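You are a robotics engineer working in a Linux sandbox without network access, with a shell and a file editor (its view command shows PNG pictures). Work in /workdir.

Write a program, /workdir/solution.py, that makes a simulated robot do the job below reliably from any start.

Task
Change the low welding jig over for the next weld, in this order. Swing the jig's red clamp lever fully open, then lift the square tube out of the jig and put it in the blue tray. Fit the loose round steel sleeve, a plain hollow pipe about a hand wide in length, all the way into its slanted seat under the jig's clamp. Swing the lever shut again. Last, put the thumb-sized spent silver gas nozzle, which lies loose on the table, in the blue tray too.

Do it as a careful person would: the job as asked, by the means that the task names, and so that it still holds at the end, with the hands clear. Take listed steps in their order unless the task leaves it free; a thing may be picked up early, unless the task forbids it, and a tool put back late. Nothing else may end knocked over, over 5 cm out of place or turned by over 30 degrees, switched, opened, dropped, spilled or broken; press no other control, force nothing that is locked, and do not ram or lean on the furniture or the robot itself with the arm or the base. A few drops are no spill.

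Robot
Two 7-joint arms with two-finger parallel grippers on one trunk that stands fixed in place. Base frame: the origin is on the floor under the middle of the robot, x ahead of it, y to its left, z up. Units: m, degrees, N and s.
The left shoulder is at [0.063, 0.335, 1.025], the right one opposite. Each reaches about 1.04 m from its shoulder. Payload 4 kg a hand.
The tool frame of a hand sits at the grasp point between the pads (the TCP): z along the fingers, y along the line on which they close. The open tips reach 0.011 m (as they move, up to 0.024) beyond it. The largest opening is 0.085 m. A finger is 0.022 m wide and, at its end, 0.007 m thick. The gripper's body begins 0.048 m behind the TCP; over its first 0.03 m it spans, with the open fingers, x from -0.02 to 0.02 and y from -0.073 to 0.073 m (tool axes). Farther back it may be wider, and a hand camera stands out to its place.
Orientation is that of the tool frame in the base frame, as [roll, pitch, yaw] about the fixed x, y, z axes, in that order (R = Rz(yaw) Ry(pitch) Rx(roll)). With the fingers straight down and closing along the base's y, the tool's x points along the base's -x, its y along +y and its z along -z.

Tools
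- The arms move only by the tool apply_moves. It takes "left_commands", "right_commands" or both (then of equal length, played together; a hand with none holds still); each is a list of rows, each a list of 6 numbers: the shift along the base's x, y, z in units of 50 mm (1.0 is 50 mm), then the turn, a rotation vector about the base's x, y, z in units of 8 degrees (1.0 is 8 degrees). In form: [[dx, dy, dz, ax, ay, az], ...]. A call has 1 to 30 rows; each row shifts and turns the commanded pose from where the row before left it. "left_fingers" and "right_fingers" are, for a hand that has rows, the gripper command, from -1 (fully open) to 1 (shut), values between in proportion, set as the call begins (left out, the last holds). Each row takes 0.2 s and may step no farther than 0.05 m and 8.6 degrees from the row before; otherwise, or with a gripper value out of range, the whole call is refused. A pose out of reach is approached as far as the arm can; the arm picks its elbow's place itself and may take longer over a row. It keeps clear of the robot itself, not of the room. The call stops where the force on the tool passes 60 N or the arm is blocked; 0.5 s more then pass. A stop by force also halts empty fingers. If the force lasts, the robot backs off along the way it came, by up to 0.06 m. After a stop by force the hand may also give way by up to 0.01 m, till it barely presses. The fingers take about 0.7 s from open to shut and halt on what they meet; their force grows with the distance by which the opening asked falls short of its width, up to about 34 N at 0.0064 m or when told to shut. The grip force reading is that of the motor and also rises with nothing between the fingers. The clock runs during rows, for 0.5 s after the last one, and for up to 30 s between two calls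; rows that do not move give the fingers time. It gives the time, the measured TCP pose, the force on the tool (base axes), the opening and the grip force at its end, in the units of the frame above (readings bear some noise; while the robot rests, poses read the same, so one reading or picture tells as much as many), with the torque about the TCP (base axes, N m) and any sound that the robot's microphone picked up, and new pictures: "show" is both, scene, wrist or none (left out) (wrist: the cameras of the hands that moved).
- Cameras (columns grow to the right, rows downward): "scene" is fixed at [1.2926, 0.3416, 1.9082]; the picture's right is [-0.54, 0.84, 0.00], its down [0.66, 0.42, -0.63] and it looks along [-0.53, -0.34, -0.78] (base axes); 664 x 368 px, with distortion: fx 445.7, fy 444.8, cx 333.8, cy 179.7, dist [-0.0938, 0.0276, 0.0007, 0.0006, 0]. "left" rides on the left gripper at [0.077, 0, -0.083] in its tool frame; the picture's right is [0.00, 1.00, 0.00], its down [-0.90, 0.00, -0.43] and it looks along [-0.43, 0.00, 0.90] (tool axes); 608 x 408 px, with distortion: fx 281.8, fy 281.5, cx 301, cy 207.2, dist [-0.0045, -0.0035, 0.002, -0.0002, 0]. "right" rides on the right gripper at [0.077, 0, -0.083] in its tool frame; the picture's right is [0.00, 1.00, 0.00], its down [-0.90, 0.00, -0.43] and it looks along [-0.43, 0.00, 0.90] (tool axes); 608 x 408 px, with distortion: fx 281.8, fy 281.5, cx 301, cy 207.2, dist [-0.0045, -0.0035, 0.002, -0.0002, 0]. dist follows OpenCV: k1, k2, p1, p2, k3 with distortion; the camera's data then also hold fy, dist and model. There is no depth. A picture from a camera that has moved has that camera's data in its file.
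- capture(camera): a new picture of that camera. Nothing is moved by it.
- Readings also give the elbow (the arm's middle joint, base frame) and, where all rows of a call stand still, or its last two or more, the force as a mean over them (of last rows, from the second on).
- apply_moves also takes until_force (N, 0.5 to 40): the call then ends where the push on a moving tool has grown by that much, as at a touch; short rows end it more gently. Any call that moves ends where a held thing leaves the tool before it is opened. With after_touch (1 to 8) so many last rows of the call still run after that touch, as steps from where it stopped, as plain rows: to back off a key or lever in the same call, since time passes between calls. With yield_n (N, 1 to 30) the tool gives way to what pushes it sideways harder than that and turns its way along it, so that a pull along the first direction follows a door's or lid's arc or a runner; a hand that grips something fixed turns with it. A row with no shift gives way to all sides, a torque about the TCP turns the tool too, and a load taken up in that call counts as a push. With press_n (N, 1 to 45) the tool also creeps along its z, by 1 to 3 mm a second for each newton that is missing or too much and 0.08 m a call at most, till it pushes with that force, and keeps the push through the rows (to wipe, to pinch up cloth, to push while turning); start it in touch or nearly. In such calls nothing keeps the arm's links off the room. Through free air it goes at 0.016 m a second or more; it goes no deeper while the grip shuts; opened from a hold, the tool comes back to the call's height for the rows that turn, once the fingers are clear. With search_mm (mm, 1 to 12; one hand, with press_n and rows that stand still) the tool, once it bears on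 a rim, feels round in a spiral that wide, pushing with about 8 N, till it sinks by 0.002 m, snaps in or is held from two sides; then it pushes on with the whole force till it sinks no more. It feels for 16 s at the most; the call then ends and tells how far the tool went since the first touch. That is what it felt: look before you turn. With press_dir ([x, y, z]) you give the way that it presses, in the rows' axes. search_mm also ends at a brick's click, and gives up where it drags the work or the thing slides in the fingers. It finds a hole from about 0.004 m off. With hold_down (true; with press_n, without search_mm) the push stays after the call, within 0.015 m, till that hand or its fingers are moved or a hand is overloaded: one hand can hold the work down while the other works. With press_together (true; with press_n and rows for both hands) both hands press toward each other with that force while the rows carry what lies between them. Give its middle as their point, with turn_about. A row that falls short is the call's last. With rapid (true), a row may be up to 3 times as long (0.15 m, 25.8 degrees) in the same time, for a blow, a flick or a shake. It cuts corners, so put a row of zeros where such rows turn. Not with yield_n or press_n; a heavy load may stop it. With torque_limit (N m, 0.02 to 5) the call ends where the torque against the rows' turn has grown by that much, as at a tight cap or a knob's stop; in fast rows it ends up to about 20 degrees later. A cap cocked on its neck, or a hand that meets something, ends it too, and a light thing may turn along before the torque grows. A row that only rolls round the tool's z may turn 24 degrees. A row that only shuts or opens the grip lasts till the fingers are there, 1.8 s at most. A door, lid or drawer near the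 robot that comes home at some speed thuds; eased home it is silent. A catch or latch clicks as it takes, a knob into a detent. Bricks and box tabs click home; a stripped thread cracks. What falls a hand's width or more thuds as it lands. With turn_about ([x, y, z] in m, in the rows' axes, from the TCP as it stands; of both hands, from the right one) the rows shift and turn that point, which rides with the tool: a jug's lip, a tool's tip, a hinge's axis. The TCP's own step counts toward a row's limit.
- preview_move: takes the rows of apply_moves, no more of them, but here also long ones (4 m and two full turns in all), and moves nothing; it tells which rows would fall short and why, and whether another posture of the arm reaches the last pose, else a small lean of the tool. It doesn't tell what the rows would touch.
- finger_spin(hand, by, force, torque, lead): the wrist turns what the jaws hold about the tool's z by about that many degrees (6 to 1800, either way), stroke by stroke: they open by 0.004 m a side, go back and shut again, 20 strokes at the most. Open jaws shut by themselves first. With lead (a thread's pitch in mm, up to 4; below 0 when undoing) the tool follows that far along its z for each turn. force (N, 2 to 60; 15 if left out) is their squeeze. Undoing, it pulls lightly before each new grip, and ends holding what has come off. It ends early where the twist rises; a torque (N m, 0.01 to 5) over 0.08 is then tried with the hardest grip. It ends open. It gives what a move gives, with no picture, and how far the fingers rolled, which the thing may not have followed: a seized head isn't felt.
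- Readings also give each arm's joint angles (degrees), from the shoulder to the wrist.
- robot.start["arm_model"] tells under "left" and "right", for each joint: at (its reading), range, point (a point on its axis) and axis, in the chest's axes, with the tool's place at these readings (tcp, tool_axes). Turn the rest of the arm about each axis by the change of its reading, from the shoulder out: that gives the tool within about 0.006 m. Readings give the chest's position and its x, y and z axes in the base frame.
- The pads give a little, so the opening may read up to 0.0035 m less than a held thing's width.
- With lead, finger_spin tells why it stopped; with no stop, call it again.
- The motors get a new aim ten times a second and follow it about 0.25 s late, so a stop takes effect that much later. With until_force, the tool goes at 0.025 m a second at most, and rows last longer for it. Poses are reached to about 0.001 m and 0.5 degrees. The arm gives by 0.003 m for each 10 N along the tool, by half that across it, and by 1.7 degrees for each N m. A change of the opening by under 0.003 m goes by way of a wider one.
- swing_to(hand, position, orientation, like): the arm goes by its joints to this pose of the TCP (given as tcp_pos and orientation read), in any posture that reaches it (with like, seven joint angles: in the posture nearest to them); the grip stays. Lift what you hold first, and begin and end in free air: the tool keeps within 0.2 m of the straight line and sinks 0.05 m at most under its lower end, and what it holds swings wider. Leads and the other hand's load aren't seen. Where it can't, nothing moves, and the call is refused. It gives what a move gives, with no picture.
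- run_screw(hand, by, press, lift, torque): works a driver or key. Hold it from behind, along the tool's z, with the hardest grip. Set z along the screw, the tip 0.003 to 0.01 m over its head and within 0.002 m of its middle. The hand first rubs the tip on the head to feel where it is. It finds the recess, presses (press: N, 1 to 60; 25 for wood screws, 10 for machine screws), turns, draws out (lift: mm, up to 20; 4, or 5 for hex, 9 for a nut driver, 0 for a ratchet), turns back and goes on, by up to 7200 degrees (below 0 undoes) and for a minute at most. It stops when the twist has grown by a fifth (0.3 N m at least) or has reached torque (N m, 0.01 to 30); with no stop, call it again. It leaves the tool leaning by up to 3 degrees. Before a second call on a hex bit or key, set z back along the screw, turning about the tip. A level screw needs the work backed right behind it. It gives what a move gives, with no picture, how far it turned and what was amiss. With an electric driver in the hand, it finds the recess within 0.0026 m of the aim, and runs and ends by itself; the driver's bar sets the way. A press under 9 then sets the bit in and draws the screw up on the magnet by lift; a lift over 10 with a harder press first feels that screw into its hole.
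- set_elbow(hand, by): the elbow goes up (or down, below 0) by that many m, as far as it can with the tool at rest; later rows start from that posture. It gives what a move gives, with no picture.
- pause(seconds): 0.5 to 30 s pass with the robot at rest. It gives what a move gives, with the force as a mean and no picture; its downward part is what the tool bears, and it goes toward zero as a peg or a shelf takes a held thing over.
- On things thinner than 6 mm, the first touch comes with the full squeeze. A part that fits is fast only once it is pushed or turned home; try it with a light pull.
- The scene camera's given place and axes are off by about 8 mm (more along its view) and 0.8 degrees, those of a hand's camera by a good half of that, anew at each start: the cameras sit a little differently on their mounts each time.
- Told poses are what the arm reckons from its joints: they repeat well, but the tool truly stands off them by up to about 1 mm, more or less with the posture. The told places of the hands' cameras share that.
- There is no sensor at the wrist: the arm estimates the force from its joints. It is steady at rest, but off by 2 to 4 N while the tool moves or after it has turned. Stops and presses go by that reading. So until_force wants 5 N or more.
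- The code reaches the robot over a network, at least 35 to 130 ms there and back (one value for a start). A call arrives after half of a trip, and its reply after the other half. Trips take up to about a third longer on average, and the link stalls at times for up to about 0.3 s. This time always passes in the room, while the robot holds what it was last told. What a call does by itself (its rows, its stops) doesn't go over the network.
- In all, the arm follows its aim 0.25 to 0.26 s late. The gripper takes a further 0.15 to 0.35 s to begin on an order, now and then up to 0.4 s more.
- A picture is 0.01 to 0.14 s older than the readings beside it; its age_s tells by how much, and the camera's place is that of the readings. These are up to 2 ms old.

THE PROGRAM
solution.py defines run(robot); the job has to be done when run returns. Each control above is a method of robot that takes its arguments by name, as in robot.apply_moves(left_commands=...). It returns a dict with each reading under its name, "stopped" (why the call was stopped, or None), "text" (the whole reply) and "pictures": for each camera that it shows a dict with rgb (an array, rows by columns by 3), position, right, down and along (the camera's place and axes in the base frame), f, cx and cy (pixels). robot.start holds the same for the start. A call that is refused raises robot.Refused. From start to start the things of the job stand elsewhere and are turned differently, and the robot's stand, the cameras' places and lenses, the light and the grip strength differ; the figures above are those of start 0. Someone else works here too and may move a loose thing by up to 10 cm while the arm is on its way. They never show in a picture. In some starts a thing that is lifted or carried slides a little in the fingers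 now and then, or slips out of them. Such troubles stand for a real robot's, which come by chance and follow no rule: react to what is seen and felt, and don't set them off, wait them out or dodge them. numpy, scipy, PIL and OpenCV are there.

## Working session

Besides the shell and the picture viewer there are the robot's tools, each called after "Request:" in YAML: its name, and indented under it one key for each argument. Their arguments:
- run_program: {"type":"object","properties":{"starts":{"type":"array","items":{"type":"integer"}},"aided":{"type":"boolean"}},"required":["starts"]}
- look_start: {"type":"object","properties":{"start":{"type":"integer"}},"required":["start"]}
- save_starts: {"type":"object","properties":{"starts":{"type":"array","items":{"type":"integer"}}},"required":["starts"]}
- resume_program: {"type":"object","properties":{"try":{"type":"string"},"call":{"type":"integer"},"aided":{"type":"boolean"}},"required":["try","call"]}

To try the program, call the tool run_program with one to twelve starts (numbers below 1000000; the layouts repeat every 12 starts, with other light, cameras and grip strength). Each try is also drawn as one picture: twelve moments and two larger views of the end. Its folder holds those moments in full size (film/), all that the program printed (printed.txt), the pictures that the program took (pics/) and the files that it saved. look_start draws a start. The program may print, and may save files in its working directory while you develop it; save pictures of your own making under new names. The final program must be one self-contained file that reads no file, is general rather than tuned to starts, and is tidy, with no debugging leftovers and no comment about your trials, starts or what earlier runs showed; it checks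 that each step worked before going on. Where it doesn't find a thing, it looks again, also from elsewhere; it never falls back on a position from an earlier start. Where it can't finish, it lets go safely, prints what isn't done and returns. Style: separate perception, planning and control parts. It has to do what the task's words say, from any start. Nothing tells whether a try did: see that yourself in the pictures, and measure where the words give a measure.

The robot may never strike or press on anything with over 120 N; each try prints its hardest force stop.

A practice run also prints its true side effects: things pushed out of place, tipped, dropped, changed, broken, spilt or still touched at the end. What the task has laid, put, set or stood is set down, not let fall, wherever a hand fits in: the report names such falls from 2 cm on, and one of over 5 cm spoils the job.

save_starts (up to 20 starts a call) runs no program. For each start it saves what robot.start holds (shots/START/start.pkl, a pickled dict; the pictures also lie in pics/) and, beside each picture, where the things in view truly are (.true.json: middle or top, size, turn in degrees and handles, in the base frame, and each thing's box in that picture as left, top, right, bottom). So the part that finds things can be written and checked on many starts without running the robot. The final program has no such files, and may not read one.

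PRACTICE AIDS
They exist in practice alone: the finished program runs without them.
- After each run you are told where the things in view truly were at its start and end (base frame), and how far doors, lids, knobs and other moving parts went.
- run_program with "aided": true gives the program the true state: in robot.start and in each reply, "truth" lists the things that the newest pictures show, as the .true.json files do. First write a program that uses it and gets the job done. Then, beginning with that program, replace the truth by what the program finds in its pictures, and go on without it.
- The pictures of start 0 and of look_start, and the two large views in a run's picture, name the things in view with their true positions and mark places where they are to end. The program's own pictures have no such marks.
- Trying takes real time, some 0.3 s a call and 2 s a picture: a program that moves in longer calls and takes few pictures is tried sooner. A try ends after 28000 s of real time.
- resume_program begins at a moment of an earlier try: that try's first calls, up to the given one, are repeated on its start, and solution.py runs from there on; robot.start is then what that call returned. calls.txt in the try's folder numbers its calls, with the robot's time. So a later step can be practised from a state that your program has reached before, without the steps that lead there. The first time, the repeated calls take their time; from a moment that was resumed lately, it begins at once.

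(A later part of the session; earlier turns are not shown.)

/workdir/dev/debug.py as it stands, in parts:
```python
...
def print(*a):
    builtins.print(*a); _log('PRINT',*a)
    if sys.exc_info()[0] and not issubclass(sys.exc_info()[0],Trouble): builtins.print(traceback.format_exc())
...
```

```bash
cd /workdir && cat > summ.py <<'E'
import sys,re,glob,numpy as np
for run in sorted(sum((glob.glob(f'runs/{a}*') for a in sys.argv[1:]),[])):
    L=open(run+'/log.txt').read().split('\n')
    g=lambda k:[l for l in L if k in l]
    num=lambda l:[float(x) for x in re.findall(r'-?\d+\.\d+',l)]
    H=np.array([num(l)[:6] for l in g('= sleeve_in_hand')])
    foot=(H[:,:3]-0.05*H[:,3:6])*1000 if len(H) else np.zeros((1,3))
    few=[int(l.split()[2]) for l in g('= rank')]
    print(run[5:],'feels',len(g('insert/feel')),'foot',np.round(foot[:,[0,2]]-[-65.8,36.0],1).tolist(),'lever',[l.split()[2][:4] for l in g('= lever_angle')],'trayNone',len(g('= find_tray None')),'still',''.join(l.split()[2][0] for l in g('= is_still_at')),'pins',len(g('= pin_down')),'ref',len(g('REFUSED')),'minrank',sorted(few)[:3],'noway',len(g('joint_way None')),'sd',len(g('set_down/feel')))
    for l in g('PRINT Tr')+g('PRINT Not'): print('    ',l[:200])
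E
python summ.py 008; grep -h "REFUSED" runs/008*/log.txt | cut -c1-250 | sort | uniq -c | head
```

```text
008_start21 feels 2 foot [[0.8, 0.9], [0.3, 1.2], [0.3, 1.2]] lever ['-0.4', '54.1', '54.1', '-0.4'] trayNone 0 still TTTT pins 2 ref 4 minrank [77, 93, 119] noway 0 sd 2
008_start22 feels 2 foot [[3.3, -0.6], [3.1, -0.5], [3.1, -0.7]] lever ['-1.3', '53.0', '53.4', '-1.1'] trayNone 0 still TTTT pins 2 ref 1 minrank [72, 76, 128] noway 0 sd 2
008_start23 feels 2 foot [[1.4, 1.5], [1.8, 1.5], [1.6, 1.3]] lever ['-0.1', '54.8', '54.4', '-0.2'] trayNone 0 still TTTT pins 2 ref 2 minrank [62, 86, 110] noway 0 sd 4
008_start24 feels 4 foot [[0.4, -0.9], [1.2, -1.4], [1.2, -1.4], [1.2, -1.4], [1.2, -1.4]] lever ['-4.4', '55.0', '55.8', '-3.6'] trayNone 0 still TTTT pins 2 ref 0 minrank [62, 73, 86] noway 0 sd 2
008_start25 feels 2 foot [[1.5, -1.9], [1.8, -2.0], [2.0, -1.2]] lever ['-1.1', '53.5', '53.9', '-1.0'] trayNone 0 still TTTT pins 2 ref 1 minrank [62, 62, 72] noway 0 sd 2
008_start26 feels 2 foot [[1.4, 0.1], [1.8, 0.2], [2.1, 0.6]] lever ['0.24', '54.4', '54.6', '0.32'] trayNone 0 still TTTT pins 2 ref 2 minrank [73, 76, 81] noway 0 sd 2
008_start27 feels 2 foot [[1.9, -0.9], [2.0, -1.0], [2.3, -0.2]] lever ['0.14', '52.8', '53.0', '0.15'] trayNone 0 still TTTT pins 2 ref 2 minrank [72, 81, 171] noway 0 sd 2
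008_start28 feels 2 foot [[3.3, -0.2], [3.3, -0.2], [3.6, 0.7]] lever ['-0.7', '53.8', '53.3', '-1.2'] trayNone 0 still TTTT pins 2 ref 0 minrank [43, 76, 87] noway 0 sd 2
008_start29 feels 2 foot [[-0.1, 0.2], [-0.3, 0.3], [0.1, -0.0]] lever ['-0.4', '54.7', '55.0', '-0.4'] trayNone 0 still TTTT pins 2 ref 2 minrank [77, 93, 128] noway 0 sd 2
008_start30 feels 2 foot [[1.4, 1.4], [1.2, 0.6], [1.3, 0.5]] lever ['0.28', '54.9', '54.8', '0.09'] trayNone 0 still TTTT pins 2 ref 3 minrank [77, 93, 122] noway 0 sd 2
008_start31 feels 2 foot [[2.4, 0.8], [2.5, 0.8], [2.5, 1.0]] lever ['0.59', '54.6', '54.7', '0.78'] trayNone 0 still TTTT pins 2 ref 2 minrank [74, 75, 82] noway 0 sd 2
008_start32 feels 2 foot [[1.8, 0.4], [2.1, -0.1], [2.2, 0.2]] lever ['0.13', '54.1', '54.1', '0.15'] trayNone 0 still TTTT pins 2 ref 0 minrank [22, 62, 73] noway 0 sd 2
     15 REFUSED stow/pick/begin/go/swing swing_to was refused: it found no way there; nothing moved
      1 REFUSED survey/look_at_jig/look/begin/park/go/swing swing_to was refused: it found no way there; nothing moved
      3 REFUSED swing_lever/begin/go/swing swing_to was refused: it found no way there; nothing moved
```

```bash
cd /workdir && grep -E "survey_jig|find_jig|insert|at_seat|pin_down" runs/008_start24/log.txt | cut -c1-260; echo; grep set_down runs/008_start23/log.txt | cut -c1-200; echo; grep -B3 -A7 REFUSED runs/008_start21/log.txt | cut -c1-170 | head -60; for r in runs/008*; do grep -h survey_jig $r/log.txt | cut -c1-220; done
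```

```text
  = find_jig [[0.9363, -0.168, 0.698] z[0.0, 0.0, 1.0] yaw0.0] 7.9s
  = survey_jig ([[0.9374, -0.1727, 0.7053] z[0.0, 0.0, 1.0] yaw0.1], {'right': '[[0.0016, -0.0024, -0.0028] z[0.02, -0.015, 1.0] yaw-0.3]', 'left': '[[-0.0004, -0.0019, 0.0003] z[-0.001, -0.006, 1.0] yaw0.6]'}) 4.4s
  = pin_down [[0.5046, -0.3771, 0.7557] z[0.0, 0.0, 1.0] yaw0.0] 0.6s
shot 21 left fit_sleeve/insert/measured
fit_sleeve/insert/carry/move l t 234.3 [0.8172, -0.0533, 0.8831] [119.8, -41.1, 48.7] F [-1.6, 0.0, -2.7] w 0.0363 q [24, 60, -10, 80, -22, -31, -20]  
shot 22 left fit_sleeve/insert/measured
fit_sleeve/insert/carry/move l t 237.1 [0.9396, -0.0572, 0.8839] [120.0, -41.2, 48.6] F [-0.4, -0.4, -3.3] w 0.0363 q [25, 72, 0, 47, -30, -8, -16]  
shot 23 left fit_sleeve/insert/measured
fit_sleeve/insert/carry/move l t 240.0 [0.9405, -0.0794, 0.8588] [120.4, -40.8, 48.9] F [-1.2, -0.5, -3.2] w 0.0363 q [29, 76, 8, 42, -37, -6, -18]  
fit_sleeve/insert/settle/move l t 241.1 [0.9394, -0.0809, 0.8577] [120.0, -40.8, 48.7] F [-0.4, -1.3, -3.6] w 0.0363 q [28, 76, 5, 42, -35, -7, -17]  
fit_sleeve/insert/settle/move l t 241.9 [0.9399, -0.0805, 0.8582] [120.0, -40.8, 48.6] F [0.1, -0.1, -4.3] w 0.0363 q [28, 76, 5, 42, -35, -7, -17]  
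fit_sleeve/insert/feel l t 244.3 [0.9411, -0.086, 0.8522] [119.8, -40.9, 48.9] F [0.5, 1.4, -0.8] w 0.0363 q [29, 78, 7, 40, -37, -6, -18] stopped in row 9 (left hand): the force on the tool changed by as much as was asked; the commanded pose now li 
fit_sleeve/insert/move l t 246.6 [0.9384, -0.0582, 0.8828] [120.7, -40.8, 48.2] F [-0.4, -1.1, -1.9] w 0.0363 q [25, 72, 1, 47, -31, -7, -16]  
shot 24 left fit_sleeve/insert/measured
fit_sleeve/insert/carry/move l t 249.6 [0.9429, -0.0797, 0.86] [120.2, -40.7, 48.4] F [-0.4, 0.0, -2.9] w 0.0363 q [28, 76, 6, 41, -36, -6, -17]  
fit_sleeve/insert/settle/move l t 250.4 [0.9421, -0.0807, 0.858] [120.2, -40.7, 48.4] F [-0.1, 0.2, -1.8] w 0.0363 q [28, 77, 6, 41, -36, -6, -17]  
fit_sleeve/insert/feel l t 252.6 [0.9424, -0.0862, 0.8524] [120.3, -40.9, 48.4] F [0.0, -0.5, -1.0] w 0.0363 q [30, 78, 9, 40, -38, -5, -18] stopped in row 8 (left hand): the force on the tool changed by as much as was asked; the commanded pose now li 
fit_sleeve/insert/move l t 255.0 [0.9388, -0.0583, 0.8838] [119.9, -40.8, 48.8] F [0.4, -0.8, -2.3] w 0.0363 q [25, 72, 0, 47, -30, -8, -16]  
shot 25 left fit_sleeve/insert/measured
fit_sleeve/insert/carry/move l t 257.9 [0.9382, -0.0802, 0.8584] [119.9, -40.8, 48.8] F [-1.6, 0.1, -2.2] w 0.0363 q [28, 76, 5, 43, -35, -8, -17]  
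fit_sleeve/insert/settle/move l t 258.8 [0.9365, -0.0807, 0.8582] [120.6, -40.9, 48.3] F [-0.1, -0.5, -3.7] w 0.0363 q [29, 76, 6, 43, -36, -7, -17]  
fit_sleeve/insert/settle/move l t 260.4 [0.9373, -0.0811, 0.8587] [120.1, -40.9, 48.7] F [-0.9, -0.6, -2.9] w 0.0363 q [28, 76, 5, 43, -35, -7, -17]  
fit_sleeve/insert/settle/move l t 261.2 [0.9372, -0.0807, 0.859] [120.0, -40.9, 48.7] F [-0.2, -1.0, -2.2] w 0.0363 q [28, 76, 5, 43, -35, -8, -17]  
fit_sleeve/insert/feel l t 264.4 [0.9375, -0.0911, 0.8449] [120.0, -40.9, 48.8] F [0.1, 0.6, -0.7] w 0.0363 q [30, 78, 8, 40, -38, -7, -18] stopped in row 13 (left hand): the force on the tool changed by as much as was asked; the commanded pose now l 
fit_sleeve/insert/feel l t 267.2 [0.9368, -0.0879, 0.8425] [119.4, -40.5, 49.0] F [0.1, -5.1, -1.4] w 0.0363 q [28, 78, 4, 42, -34, -9, -17]  
fit_sleeve/insert/fingers l t 269.5 [0.937, -0.0879, 0.8426] [119.4, -40.5, 49.0] F [1.0, 0.5, -0.9] w 0.0517 q [28, 78, 4, 42, -34, -8, -17]  
  = sleeve_at_seat [[0.9356, -0.1055, 0.8237] z[0.001, 0.663, 0.749] yaw0.2] 0.2s
  = pin_down [[0.8582, 0.0841, 0.7163] z[-0.951, 0.309, 0.0] yaw0.0] 0.1s

stow/set_down/move l t 188.1 [0.4296, 0.1369, 0.7612] [-179.9, -0.3, 95.1] F [2.4, -0.4, -2.0] w 0.04 q [-3, 51, -47, 111, -125, -45, 8]  
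stow/set_down/feel l t 191.3 [0.4305, 0.1367, 0.741] [-179.9, -0.2, 95.1] F [-0.4, -0.5, -4.4] w 0.04 q [-2, 53, -45, 111, -122, -42, 6] stopped in row 13 (left hand): the force on the tool changed by
stow/set_down/feel l t 192.4 [0.4304, 0.1372, 0.7412] [-179.9, -0.3, 95.2] F [0.4, 1.4, -2.8] w 0.04 q [-2, 53, -45, 111, -122, -42, 6] stopped in row 3 (left hand): the force on the tool changed by a
stow/set_down/feel l t 193.7 [0.4305, 0.1368, 0.7411] [180.0, -0.1, 95.2] F [-0.5, 0.0, -5.6] w 0.04 q [-2, 53, -45, 111, -122, -42, 6] stopped in row 3 (left hand): the force on the tool changed by a
stow/set_down/fingers l t 195.1 [0.4305, 0.1368, 0.7413] [179.9, -0.1, 95.2] F [-0.6, 0.0, 0.3] w 0.0595 q [-2, 53, -45, 111, -122, -42, 6]  
stow/set_down/move l t 363.7 [0.3381, 0.0488, 0.7632] [179.9, -15.1, 27.2] F [-0.7, 0.3, 1.6] w 0.0203 q [69, 39, 17, 120, 12, 20, -94]  
stow/set_down/feel l t 367.1 [0.3386, 0.0481, 0.74] [179.9, -15.1, 27.3] F [0.7, 2.0, 1.0] w 0.0203 q [69, 43, 17, 120, 12, 17, -95] stopped in row 14 (left hand): the force on the tool changed by as 
stow/set_down/fingers l t 368.5 [0.3386, 0.0481, 0.74] [179.9, -15.1, 27.3] F [0.7, 2.0, 0.2] w 0.0403 q [69, 43, 17, 120, 12, 17, -95]  

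  = rank 119 (1.437, opt0.00) 0.6s
  = joint_way 1 0.0s
stow/pick/begin/go/fingers l t 146.5 [0.3505, 0.4057, 1.209] [179.7, -55.6, -34.8] F [-2.4, -3.8, 3.7] w 0.0665 q [-46, -11, 19, 110, 129, -92, -77]  
REFUSED stow/pick/begin/go/swing swing_to was refused: it found no way there; nothing moved
stow/pick/begin/go/swing/swing l t 148.0 [0.4209, 0.3667, 1.2388] [170.7, -66.2, -33.8] F [-1.9, -4.0, 0.6] w 0.0665 q [-40, -4, 15, 109, 116, -92, -76]  
stow/pick/begin/go/swing/swing l t 149.4 [0.4817, 0.3249, 1.2672] [148.4, -75.9, -18.2] F [-1.8, -3.4, -0.1] w 0.0665 q [-35, 4, 11, 107, 103, -92, -76]  
stow/pick/begin/go/swing/swing l t 150.8 [0.5355, 0.2839, 1.291] [91.6, -77.8, 33.5] F [-1.4, -3.0, 0.9] w 0.0665 q [-30, 11, 6, 106, 90, -91, -75]  
stow/pick/begin/go/swing/swing l t 152.2 [0.5858, 0.247, 1.3078] [57.5, -69.4, 63.7] F [-3.7, -2.5, -0.6] w 0.0665 q [-23, 19, 4, 104, 76, -91, -74]  
REFUSED stow/pick/begin/go/swing swing_to was refused: it found no way there; nothing moved
stow/pick/begin/go/swing/swing l t 153.6 [0.6334, 0.2149, 1.3131] [48.2, -57.5, 70.6] F [-1.8, -2.8, -0.5] w 0.0665 q [-18, 27, -2, 102, 64, -90, -73]  
stow/pick/begin/go/swing/swing l t 155.2 [0.6787, 0.1847, 1.3012] [46.3, -45.2, 72.8] F [-2.4, -1.7, -0.3] w 0.0665 q [-10, 34, -2, 102, 50, -92, -72]  
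stow/pick/begin/go/swing/swing l t 156.6 [0.7214, 0.1544, 1.2691] [47.6, -33.3, 73.5] F [-1.8, -0.4, -1.8] w 0.0665 q [-5, 42, -8, 100, 37, -91, -70]  
stow/pick/begin/go/swing/swing l t 158.0 [0.7563, 0.1231, 1.2136] [52.1, -22.4, 74.0] F [-1.9, -1.0, -0.7] w 0.0665 q [2, 49, -9, 98, 24, -92, -70]  
stow/pick/begin/go/swing l t 161.5 [0.7191, 0.0176, 0.8169] [90.0, 0.0, 90.0] F [-2.2, -2.5, -0.7] w 0.0665 q [28, 79, -20, 92, -30, -92, -68]  
shot 15 left stow/pick/make_sure
  = is_still_at True 0.1s
--
  = rank 93 (0.728, opt0.00) 0.2s
  = joint_way 2 0.1s
swing_lever/begin/go/fingers r t 267.4 [0.3503, -0.4056, 1.2091] [-179.7, -55.8, 34.8] F [0.4, 1.3, 1.5] w 0.0499 q [-51, -11, 15, 110, 128, -93, -76]  
REFUSED swing_lever/begin/go/swing swing_to was refused: it found no way there; nothing moved
swing_lever/begin/go/swing/swing r t 268.9 [0.4083, -0.3576, 1.2491] [178.0, -68.5, 44.2] F [-0.5, 0.7, 1.0] w 0.0499 q [-46, -7, 12, 111, 114, -92, -72]  
swing_lever/begin/go/swing/swing r t 270.4 [0.4533, -0.3127, 1.2931] [175.2, -81.0, 52.3] F [1.4, 0.1, 0.4] w 0.0499 q [-40, -3, 8, 112, 101, -92, -69]  
swing_lever/begin/go/swing/swing r t 271.8 [0.4886, -0.2729, 1.3343] [-1.3, -86.5, -127.5] F [0.8, -1.6, 2.0] w 0.0499 q [-35, 2, 3, 113, 87, -91, -66]  
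swing_lever/begin/go/swing/swing r t 273.3 [0.5185, -0.2432, 1.3697] [-9.8, -75.3, -117.0] F [1.2, -0.3, 2.2] w 0.0499 q [-23, 6, 7, 113, 73, -91, -63]  
REFUSED swing_lever/begin/go/swing swing_to was refused: it found no way there; nothing moved
swing_lever/begin/go/swing/swing r t 274.7 [0.5471, -0.2199, 1.3946] [-15.1, -64.3, -111.6] F [2.0, -0.1, 2.9] w 0.0499 q [-18, 10, 2, 114, 59, -90, -59]  
swing_lever/begin/go/swing/swing r t 276.2 [0.5764, -0.2013, 1.4047] [-21.3, -54.8, -107.3] F [1.2, -0.5, 2.8] w 0.0499 q [-10, 14, 1, 115, 46, -89, -56]  
swing_lever/begin/go/swing/swing r t 277.8 [0.6056, -0.1854, 1.3972] [-28.4, -46.0, -104.6] F [1.0, -0.7, 2.8] w 0.0499 q [-3, 18, -2, 116, 31, -89, -52]  
swing_lever/begin/go/swing/swing r t 279.2 [0.634, -0.1672, 1.3721] [-36.7, -39.3, -101.6] F [2.7, -1.6, 3.2] w 0.0499 q [4, 22, -4, 117, 17, -88, -49]  
swing_lever/begin/go/swing r t 281.6 [0.752, -0.2268, 0.9338] [-89.9, -35.2, -89.9] F [-0.5, 0.5, 1.9] w 0.0499 q [13, 58, -2, 115, -14, -84, -51]  
shot 26 right swing_lever
  = lever_angle 54.168 0.0s
  = survey_jig ([[0.8359, -0.173, 0.7049] z[0.0, 0.0, 1.0] yaw-0.1], {'right': '[[0.0015, 0.0001, 0.0028] z[0.003, -0.001, 1.0] yaw0.1]', 'left': '[[-0.0025, -0.0002, 0.0099] z[0.004, 0.005, 1.0] yaw-0.1]'}) 3.9s
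  = survey_jig ([[0.8358, -0.0733, 0.7047] z[0.0, 0.0, 1.0] yaw-0.1], {'right': '[[0.0032, -0.0041, 0.0061] z[-0.001, 0.001, 1.0] yaw-0.0]', 'left': '[[-0.0044, 0.0017, -0.003] z[-0.007, 0.004, 1.0] yaw-0.5]'}) 4.3s
  = survey_jig ([[0.7859, -0.2233, 0.7058] z[0.0, 0.0, 1.0] yaw0.0], {'right': '[[-0.0051, -0.0002, -0.0091] z[0.005, -0.006, 1.0] yaw0.1]', 'left': '[[-0.0025, 0.0011, 0.0058] z[0.0, 0.01, 1.0] yaw-0.5]'}) 4.5s
  = survey_jig ([[0.9374, -0.1727, 0.7053] z[0.0, 0.0, 1.0] yaw0.1], {'right': '[[0.0016, -0.0024, -0.0028] z[0.02, -0.015, 1.0] yaw-0.3]', 'left': '[[-0.0004, -0.0019, 0.0003] z[-0.001, -0.006, 1.0] yaw0.6]'}) 4.4s
  = survey_jig ([[0.7358, -0.0731, 0.7046] z[0.0, 0.0, 1.0] yaw0.0], {'right': '[[-0.0041, 0.0018, -0.0121] z[0.001, 0.005, 1.0] yaw-0.6]', 'left': '[[-0.0018, -0.0027, -0.0011] z[0.005, -0.001, 1.0] yaw-0.3]'}) 4.5s
  = survey_jig ([[0.8872, -0.1219, 0.7053] z[0.0, 0.0, 1.0] yaw0.1], {'right': '[[0.0073, -0.0041, 0.0017] z[-0.011, -0.001, 1.0] yaw0.0]', 'left': '[[-0.0007, -0.0031, -0.0035] z[0.007, -0.002, 1.0] yaw-0.0]'}) 4.3s
  = survey_jig ([[0.8875, -0.1226, 0.7038] z[0.0, 0.0, 1.0] yaw0.1], {'right': '[[-0.0015, 0.0031, 0.0015] z[-0.003, -0.004, 1.0] yaw-0.0]', 'left': '[[-0.0007, 0.0025, -0.0025] z[0.002, -0.005, 1.0] yaw0.1]'}) 3.8s
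  = survey_jig ([[0.8357, -0.0729, 0.7047] z[0.0, 0.0, 1.0] yaw-0.1], {'right': '[[-0.0028, -0.0027, -0.0121] z[0.003, 0.004, 1.0] yaw0.0]', 'left': '[[0.0045, 0.001, 0.0008] z[0.002, 0.005, 1.0] yaw-0.1]'}) 3.9s
  = survey_jig ([[0.8864, -0.173, 0.7055] z[0.0, 0.0, 1.0] yaw0.0], {'right': '[[0.0009, -0.0014, 0.0049] z[0.0, 0.002, 1.0] yaw-0.2]', 'left': '[[0.0018, -0.0037, 0.0001] z[-0.002, 0.002, 1.0] yaw-0.2]'}) 4.6s
  = survey_jig ([[0.8362, -0.1726, 0.7052] z[0.0, 0.0, 1.0] yaw-0.0], {'right': '[[0.003, 0.0029, 0.0021] z[-0.007, -0.008, 1.0] yaw0.1]', 'left': '[[0.0004, 0.0003, -0.0036] z[-0.005, 0.008, 1.0] yaw0.3]'}) 4.4s
  = survey_jig ([[0.8363, -0.1227, 0.7053] z[0.0, 0.0, 1.0] yaw-0.0], {'right': '[[-0.0001, 0.002, 0.0094] z[0.001, 0.001, 1.0] yaw-0.2]', 'left': '[[0.0008, 0.002, -0.0082] z[0.002, 0.0, 1.0] yaw-0.1]'}) 5.1s
  = survey_jig ([[0.7361, -0.0717, 0.7056] z[0.0, 0.0, 1.0] yaw0.1], {'right': '[[0.0011, -0.001, -0.0095] z[0.002, 0.008, 1.0] yaw-0.5]', 'left': '[[0.0032, 0.0013, -0.0119] z[0.004, 0.004, 1.0] yaw-0.5]'}) 4.1s
```

```bash
cd /workdir && ls && cat build.sh && wc -l src/*.py && cat src/a_geometry.py src/b_shapes.py
```

```text
__pycache__
build.sh
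cal.pkl
dev
dev.py
fake.py
fitmodel.py
he002.npy
he003.npy
kin.py
m2.py
m3.py
model.pkl
mont.py
mounts.pkl
n.txt
old
pdev.py
pics
runs
shots
shots.pkl
shots.py
sim.py
solution.py
src
start0
summ.py
t1.py
t10.py
t2.py
t3.py
t4.py
t5.py
t6.py
t7.py
t8.py
t9.py
viz
x1.py
x2.py
x3.py
x_lib.py
#!/bin/sh
cd /workdir; cat src/[a-z]_*.py "$@" > solution.py; python -m py_compile solution.py && python -m pyflakes solution.py 2>/dev/null; wc -l solution.py
  111 src/a_geometry.py
  187 src/b_shapes.py
  586 src/c_perception.py
  389 src/d_planning.py
  181 src/e_control.py
  390 src/f_job.py
 1844 total
"""Change the welding jig over: lever open, tube out, sleeve in, lever shut, nozzle away.

The parts, in order: geometry, shapes, perception, planning, control, the job.
Lengths are in metres, poses are 4 x 4 matrices in the robot's base frame.
"""
from contextlib import suppress
from copy import copy
from dataclasses import dataclass
from functools import cached_property, partial
from itertools import combinations, cycle, product

import cv2
import numpy as np
from scipy import ndimage
from scipy.optimize import least_squares
from scipy.spatial import ConvexHull
from scipy.spatial.transform import Rotation


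class Trouble(Exception):
    """A step did not go as it should."""


# ======================================================================================
# Geometry
# ======================================================================================

X, Y, Z = np.eye(3)


def norm(v):
    return np.linalg.norm(v, axis=-1)


def unit(v):
    return np.asarray(v, float) / np.maximum(norm(v), 1e-12)[..., None]


def pose(place=(0, 0, 0), axes=np.eye(3)):
    T = np.eye(4)
    T[:3, :3], T[:3, 3] = axes, place
    return T


def turn(axis, degrees):
    """A pure rotation about an axis through the origin."""
    return pose(axes=Rotation.from_rotvec(unit(axis) * np.radians(degrees)).as_matrix())


def frame(place, z, x):
    """The pose with this z axis whose x axis is as near to x as can be."""
    z = unit(z)
    x = unit(x - z * (z @ x))
    return pose(place, np.column_stack([x, np.cross(z, x), z]))


def inverse(T):
    return np.linalg.inv(T)


def moved(T, shift):
    """The pose shifted along the base's axes."""
    T = T.copy()
    T[..., :3, 3] += shift
    return T


def backed(T, way):
    """The pose drawn back along its own z axis."""
    return moved(T, -way * T[..., :3, 2])


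def apply(T, points):
    return np.asarray(points) @ np.swapaxes(T[..., :3, :3], -1, -2) + (
        T[:3, 3] if T.ndim == 2 else T[..., None, :3, 3])


def difference(A, B):
    """The shift and the rotation vector (base axes) that lead from pose A to pose B."""
    spin = B[..., :3, :3] @ np.swapaxes(A[..., :3, :3], -1, -2)
    return B[..., :3, 3] - A[..., :3, 3], Rotation.from_matrix(spin).as_rotvec()


def stepped(T, shift, spin):
    T = moved(T, shift)
    T[..., :3, :3] = Rotation.from_rotvec(spin).as_matrix() @ T[..., :3, :3]
    return T


def angle_between(a, b):
    return np.degrees(np.arccos(np.clip(unit(a) @ unit(b), -1, 1)))


def roll_pitch_yaw(T):
    """In degrees; holds also where the pitch is a right angle."""
    yaw = bearing(T[:3, 0])
    rest = turn(Z, -yaw) @ T
    roll, pitch = np.degrees([np.arctan2(-rest[1, 2], rest[1, 1]), np.arctan2(-rest[2, 0], rest[0, 0])])
    return [float(roll), float(pitch), float(yaw)]


def heading(degrees):
    return np.array([np.cos(np.radians(degrees)), np.sin(np.radians(degrees)), 0.0])


def bearing(v):
    return np.degrees(np.arctan2(v[1], v[0]))


def distance(A, B):
    return norm(A[:3, 3] - B[:3, 3])


# ======================================================================================
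# Shapes: sizes of the things and of the robot. Where things stand comes from pictures.
# ======================================================================================

# The jig's frame has its origin on the table under the lever's pivot, z up, y along
# the tube and x along the pivot.
SEAT_SLANT = 40.7
SEAT = pose((0, 0.0345, 0.0797)) @ turn(X, -SEAT_SLANT)    # foot of the seated sleeve, z its axis
LEVER_PIVOT = np.array([0, 0, 0.192])
LEVER_SWING = 55.0
HANDLE_SPAN, HANDLE_RADIUS = (0.024, 0.093), 0.0105         # the red part, from the pivot

# The table tops round the jig, and spots from over which a camera sees all of them.
TABLE_LOW, TABLE_HIGH = np.array([-0.53, -0.30]), np.array([0.45, 0.95])
TABLE_SPOTS = np.array([(-0.13, 0.18, 0), (-0.37, -0.1, 0), (-0.37, 0.28, 0), (0.14, 0.15, 0),
                        (-0.08, 0.5, 0), (-0.37, 0.66, 0)])

# Loose things have their origin in their middle and z along their length.
TUBE_LENGTH, TUBE_SIDE = 0.257, 0.040
TUBE_IN_JIG = frame((0, 0.1825, 0.112), Y, X)
TUBE_BALANCE = 0.008                                       # from the middle to the square end
SLEEVE_LENGTH, SLEEVE_RADIUS, SLEEVE_BORE = 0.100, 0.0185, 0.0155
SLEEVE_IN_JIG = SEAT @ pose(SLEEVE_LENGTH / 2 * Z)
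NOZZLE_LENGTH, NOZZLE_RADIUS = 0.056, 0.011

# The tray's frame has its origin on the table under its middle and x along its length.
TRAY_SIZE, TRAY_FLOOR = np.array([0.32, 0.24, 0.03]), 0.004

# The hand camera in the tool's frame: x right, y down, z along the view.
CAMERA = frame((0.0774, 0, -0.0834), (-0.4305, 0, 0.9026), Y)


def prism(x0, x1, outline):
    """Corners of a solid with this (y, z) outline that runs from x0 to x1; sizes in mm."""
    return np.array([(x, y, z) for x in (x0, x1) for y, z in outline]) / 1000


def slab(x0, x1, y0, y1, z0, z1):
    return prism(x0, x1, [(y0, z0), (y1, z0), (y1, z1), (y0, z1)])


JIG_SOLIDS = [
    slab(-41, 41, -36.8, 327.2, 0, 27),                                              # base
    prism(-34, 34, [(-22.8, 27), (51.7, 27), (51.7, 62.7), (9.9, 98.7), (-22.8, 98.7)]),  # seat
    prism(-16, 16, [(48.2, 27), (76.5, 27), (76.5, 91), (68.4, 91), (48.2, 67)]),    # ledge
    slab(-29.5, 29.5, -25.1, -0.8, 98.7, 163.8),                                     # clamp post
    slab(-33.7, 33.7, 98.1, 143.5, 27, 92),                                          # tube rests
    slab(-33.7, 33.7, 232.8, 300, 27, 92),
    slab(-15.8, 15.8, 312.5, 322.1, 27, 120.2),                                      # end stop
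] + [solid for s in (-1, 1) for solid in (
    prism(21.1 * s, 29.8 * s, [(42.6, 70.5), (21.7, 88.5), (27.7, 95.5), (48.6, 77.5)]),  # cheeks
    slab(21.8 * s, 31.6 * s, 121.9, 143.2, 92, 99.1),                                # tube guides
    slab(21.8 * s, 31.6 * s, 234.9, 297, 92, 106.9),
    prism(10.4 * s, 12.5 * s, [(-24.8, 163.8), (14.4, 163.8), (8.9, 200.8), (-14.4, 200.8)]),  # clamp
)]


@dataclass
class Block:
    """An obstacle: a box with these half sizes, rounded off by a radius."""
    at: np.ndarray
    half: tuple
    radius: float = 0.0


def block(at, x0, x1, y0, y1, z0, z1):
    low, high = np.array([x0, y0, z0]), np.array([x1, y1, z1])
    return Block(at @ pose((low + high) / 2), (high - low) / 2)


def rod(a, b, radius):
    a, b = np.asarray(a, float), np.asarray(b, float)
    return Block(frame((a + b) / 2, b - a, np.array([0.53, 0.71, 0.13])), (0, 0, norm(b - a) / 2), radius)


def lever_pose(jig, angle):
    """The lever's frame: origin in the pivot, z along the handle."""
    return jig @ pose(LEVER_PIVOT) @ turn(X, angle)


def jig_blocks(jig):
    return [
        block(jig, -0.041, 0.041, -0.036, 0.328, 0, 0.028),
        block(jig, -0.034, 0.034, -0.022, 0.053, 0, 0.064),
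        block(jig @ SEAT, -0.034, 0.034, -0.032, 0.024, -0.03, 0.009),
        block(jig, -0.016, 0.016, 0.049, 0.078, 0, 0.091),
        block(jig, -0.034, 0.034, -0.025, 0.004, 0, 0.166),
        block(jig, -0.016, 0.016, -0.025, 0.016, 0.16, 0.201),
        block(jig, -0.034, 0.034, 0.098, 0.145, 0, 0.1),
        block(jig, -0.034, 0.034, 0.233, 0.301, 0, 0.107),
        block(jig, -0.016, 0.016, 0.313, 0.323, 0, 0.121),
    ]


def lever_blocks(jig, angle):
    """The handle, and the arm with the pad, which swings up as the lever opens."""
    arm = jig @ pose((0, 0.008, 0.173)) @ turn(X, 94 * angle / LEVER_SWING)
    return [rod(*apply(lever_pose(jig, angle), [(0, 0, 0.02), (0, 0, 0.085)]), HANDLE_RADIUS + 0.001),
            block(arm, -0.009, 0.009, 0, 0.066, -0.026, 0.012)]


def bench_blocks(jig):
    """The table and what stands on it round the jig."""
    return [
        block(jig, -0.56, 0.9, -0.42, 0.95, -0.06, 0),                 # table tops
        block(jig, -0.24, 0.40, -0.20, -0.175, 0, 0.68),               # spatter screen
        block(jig, -0.228, -0.188, -0.185, -0.14, 0, 0.14),            # its post and foot
        block(jig, -0.228, -0.188, -0.26, -0.028, 0, 0.035),
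        block(jig, -0.19, 0.2, -0.135, -0.05, 0, 0.042),               # box section
        block(jig, 0.075, 0.5, 0.16, 0.25, 0, 0.035),                  # torch
        block(jig, -0.26, 0.9, -1.2, -0.26, 0, 0.3),                   # the next bench
        block(jig, -0.33, -0.26, -0.5, -0.37, 0, 0.15),
        block(jig, 0.24, 0.42, 0.33, 0.65, 0, 0.042),                  # finished brackets
        block(jig, -0.04, 0.072, 0.367, 0.412, 0, 0.04),
        block(jig, -0.22, -0.11, 0.344, 0.389, 0, 0.04),
        block(jig @ pose((0.02, 0.41, 0)) @ turn(Z, -33), -0.023, 0.023, -0.02, 0.25, 0, 0.042),
        block(jig @ pose((-0.165, 0.385, 0)) @ turn(Z, -33), -0.023, 0.023, -0.02, 0.25, 0, 0.042),
    ]


def tray_blocks(tray):
    x, y, z = TRAY_SIZE[0] / 2, TRAY_SIZE[1] / 2, TRAY_SIZE[2]
    return [block(tray, -x, x, -y, y, 0, TRAY_FLOOR),
            block(tray, -x, x, y - 0.005, y, 0, z), block(tray, -x, x, -y, 0.005 - y, 0, z),
            block(tray, x - 0.005, x, -y, y, 0, z), block(tray, -x, 0.005 - x, -y, y, 0, z)]


def trunk_blocks():
    return [block(np.eye(4), -0.1, 0.185, -0.5, 0.5, 0.6, 0.745), rod((-0.05, 0, 0.7), (-0.05, 0, 1.8), 0.04),
            block(np.eye(4), -1.0, -0.35, -2, 2, 0, 2.5)]


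@dataclass(frozen=True)
class Shape:
    """A loose thing, as far as gripping it and keeping clear of it go."""
    name: str
    length: float
    width: float
    radius: float      # of the balls that enclose it
    square: bool = False

    def block(self, at):
        rounding = 0 if self.square else 0.4 * self.width
        return Block(at, np.array([self.width, self.width, self.length]) / 2 - rounding, rounding)

    def ends(self, at):
        return apply(at, [-self.length / 2 * Z, self.length / 2 * Z])

    def corners(self, at):
        return apply(at, np.array(list(product((-0.5, 0.5), repeat=3))) * [self.width, self.width, self.length])

    def balls(self):
        end = self.length / 2 - self.width / 4
        along = np.linspace(-end, end, int(self.length / self.width * 1.5) + 1)
        return np.array([(0, 0, z, self.radius) for z in along])


TUBE = Shape("square tube", TUBE_LENGTH, TUBE_SIDE, 0.029, square=True)
SLEEVE = Shape("sleeve", SLEEVE_LENGTH, 2 * SLEEVE_RADIUS, 0.022)
NOZZLE = Shape("gas nozzle", NOZZLE_LENGTH, 2 * NOZZLE_RADIUS, 0.013)

FULL_OPENING = 0.085
OPEN_PAD_EDGES = np.array([[(11, 43.1, -24), (11, 43.1, 2)], [(11, 50, -25), (11, 50, -13)],
                           [(11, 44, -27), (11, 49, -27)], [(-11, 43, -24), (-11, 43, 2)]]) / 1000


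def finger_reach(opening):
    """How far the finger tips stand beyond the TCP."""
    return np.sqrt(0.057 ** 2 - (opening / 2 - 0.005) ** 2) - 0.032


def finger_balls(opening):
    """Balls (x, y, z, radius) in the tool's frame that enclose the fingers."""
    y, tip = opening / 2, finger_reach(opening)
    one = [(x, y + 0.0035, tip - z, 0.0045) for x in (-0.0075, 0.0075) for z in (0.0035, 0.016)]
    one += [(0, y + 0.008, tip - 0.029, 0.012), (0, y + 0.016, tip - 0.047, 0.015)]
    return np.array(one + [(x, -y, z, r) for x, y, z, r in one])


HAND_BALLS = np.array(
    [(0, y, -0.066, 0.021) for y in (-0.054, -0.027, 0, 0.027, 0.054)]
    + [(0, 0, z, 0.043) for z in (-0.112, -0.15, -0.19, -0.23, -0.27)]
    + [(-0.042, 0, z, 0.02) for z in (-0.093, -0.11)]
    + [(0.082, 0, -0.095, 0.024), (0.056, 0, -0.115, 0.016)]
    + [(0.06, y, -0.15, 0.026) for y in (-0.028, 0, 0.028)])
```

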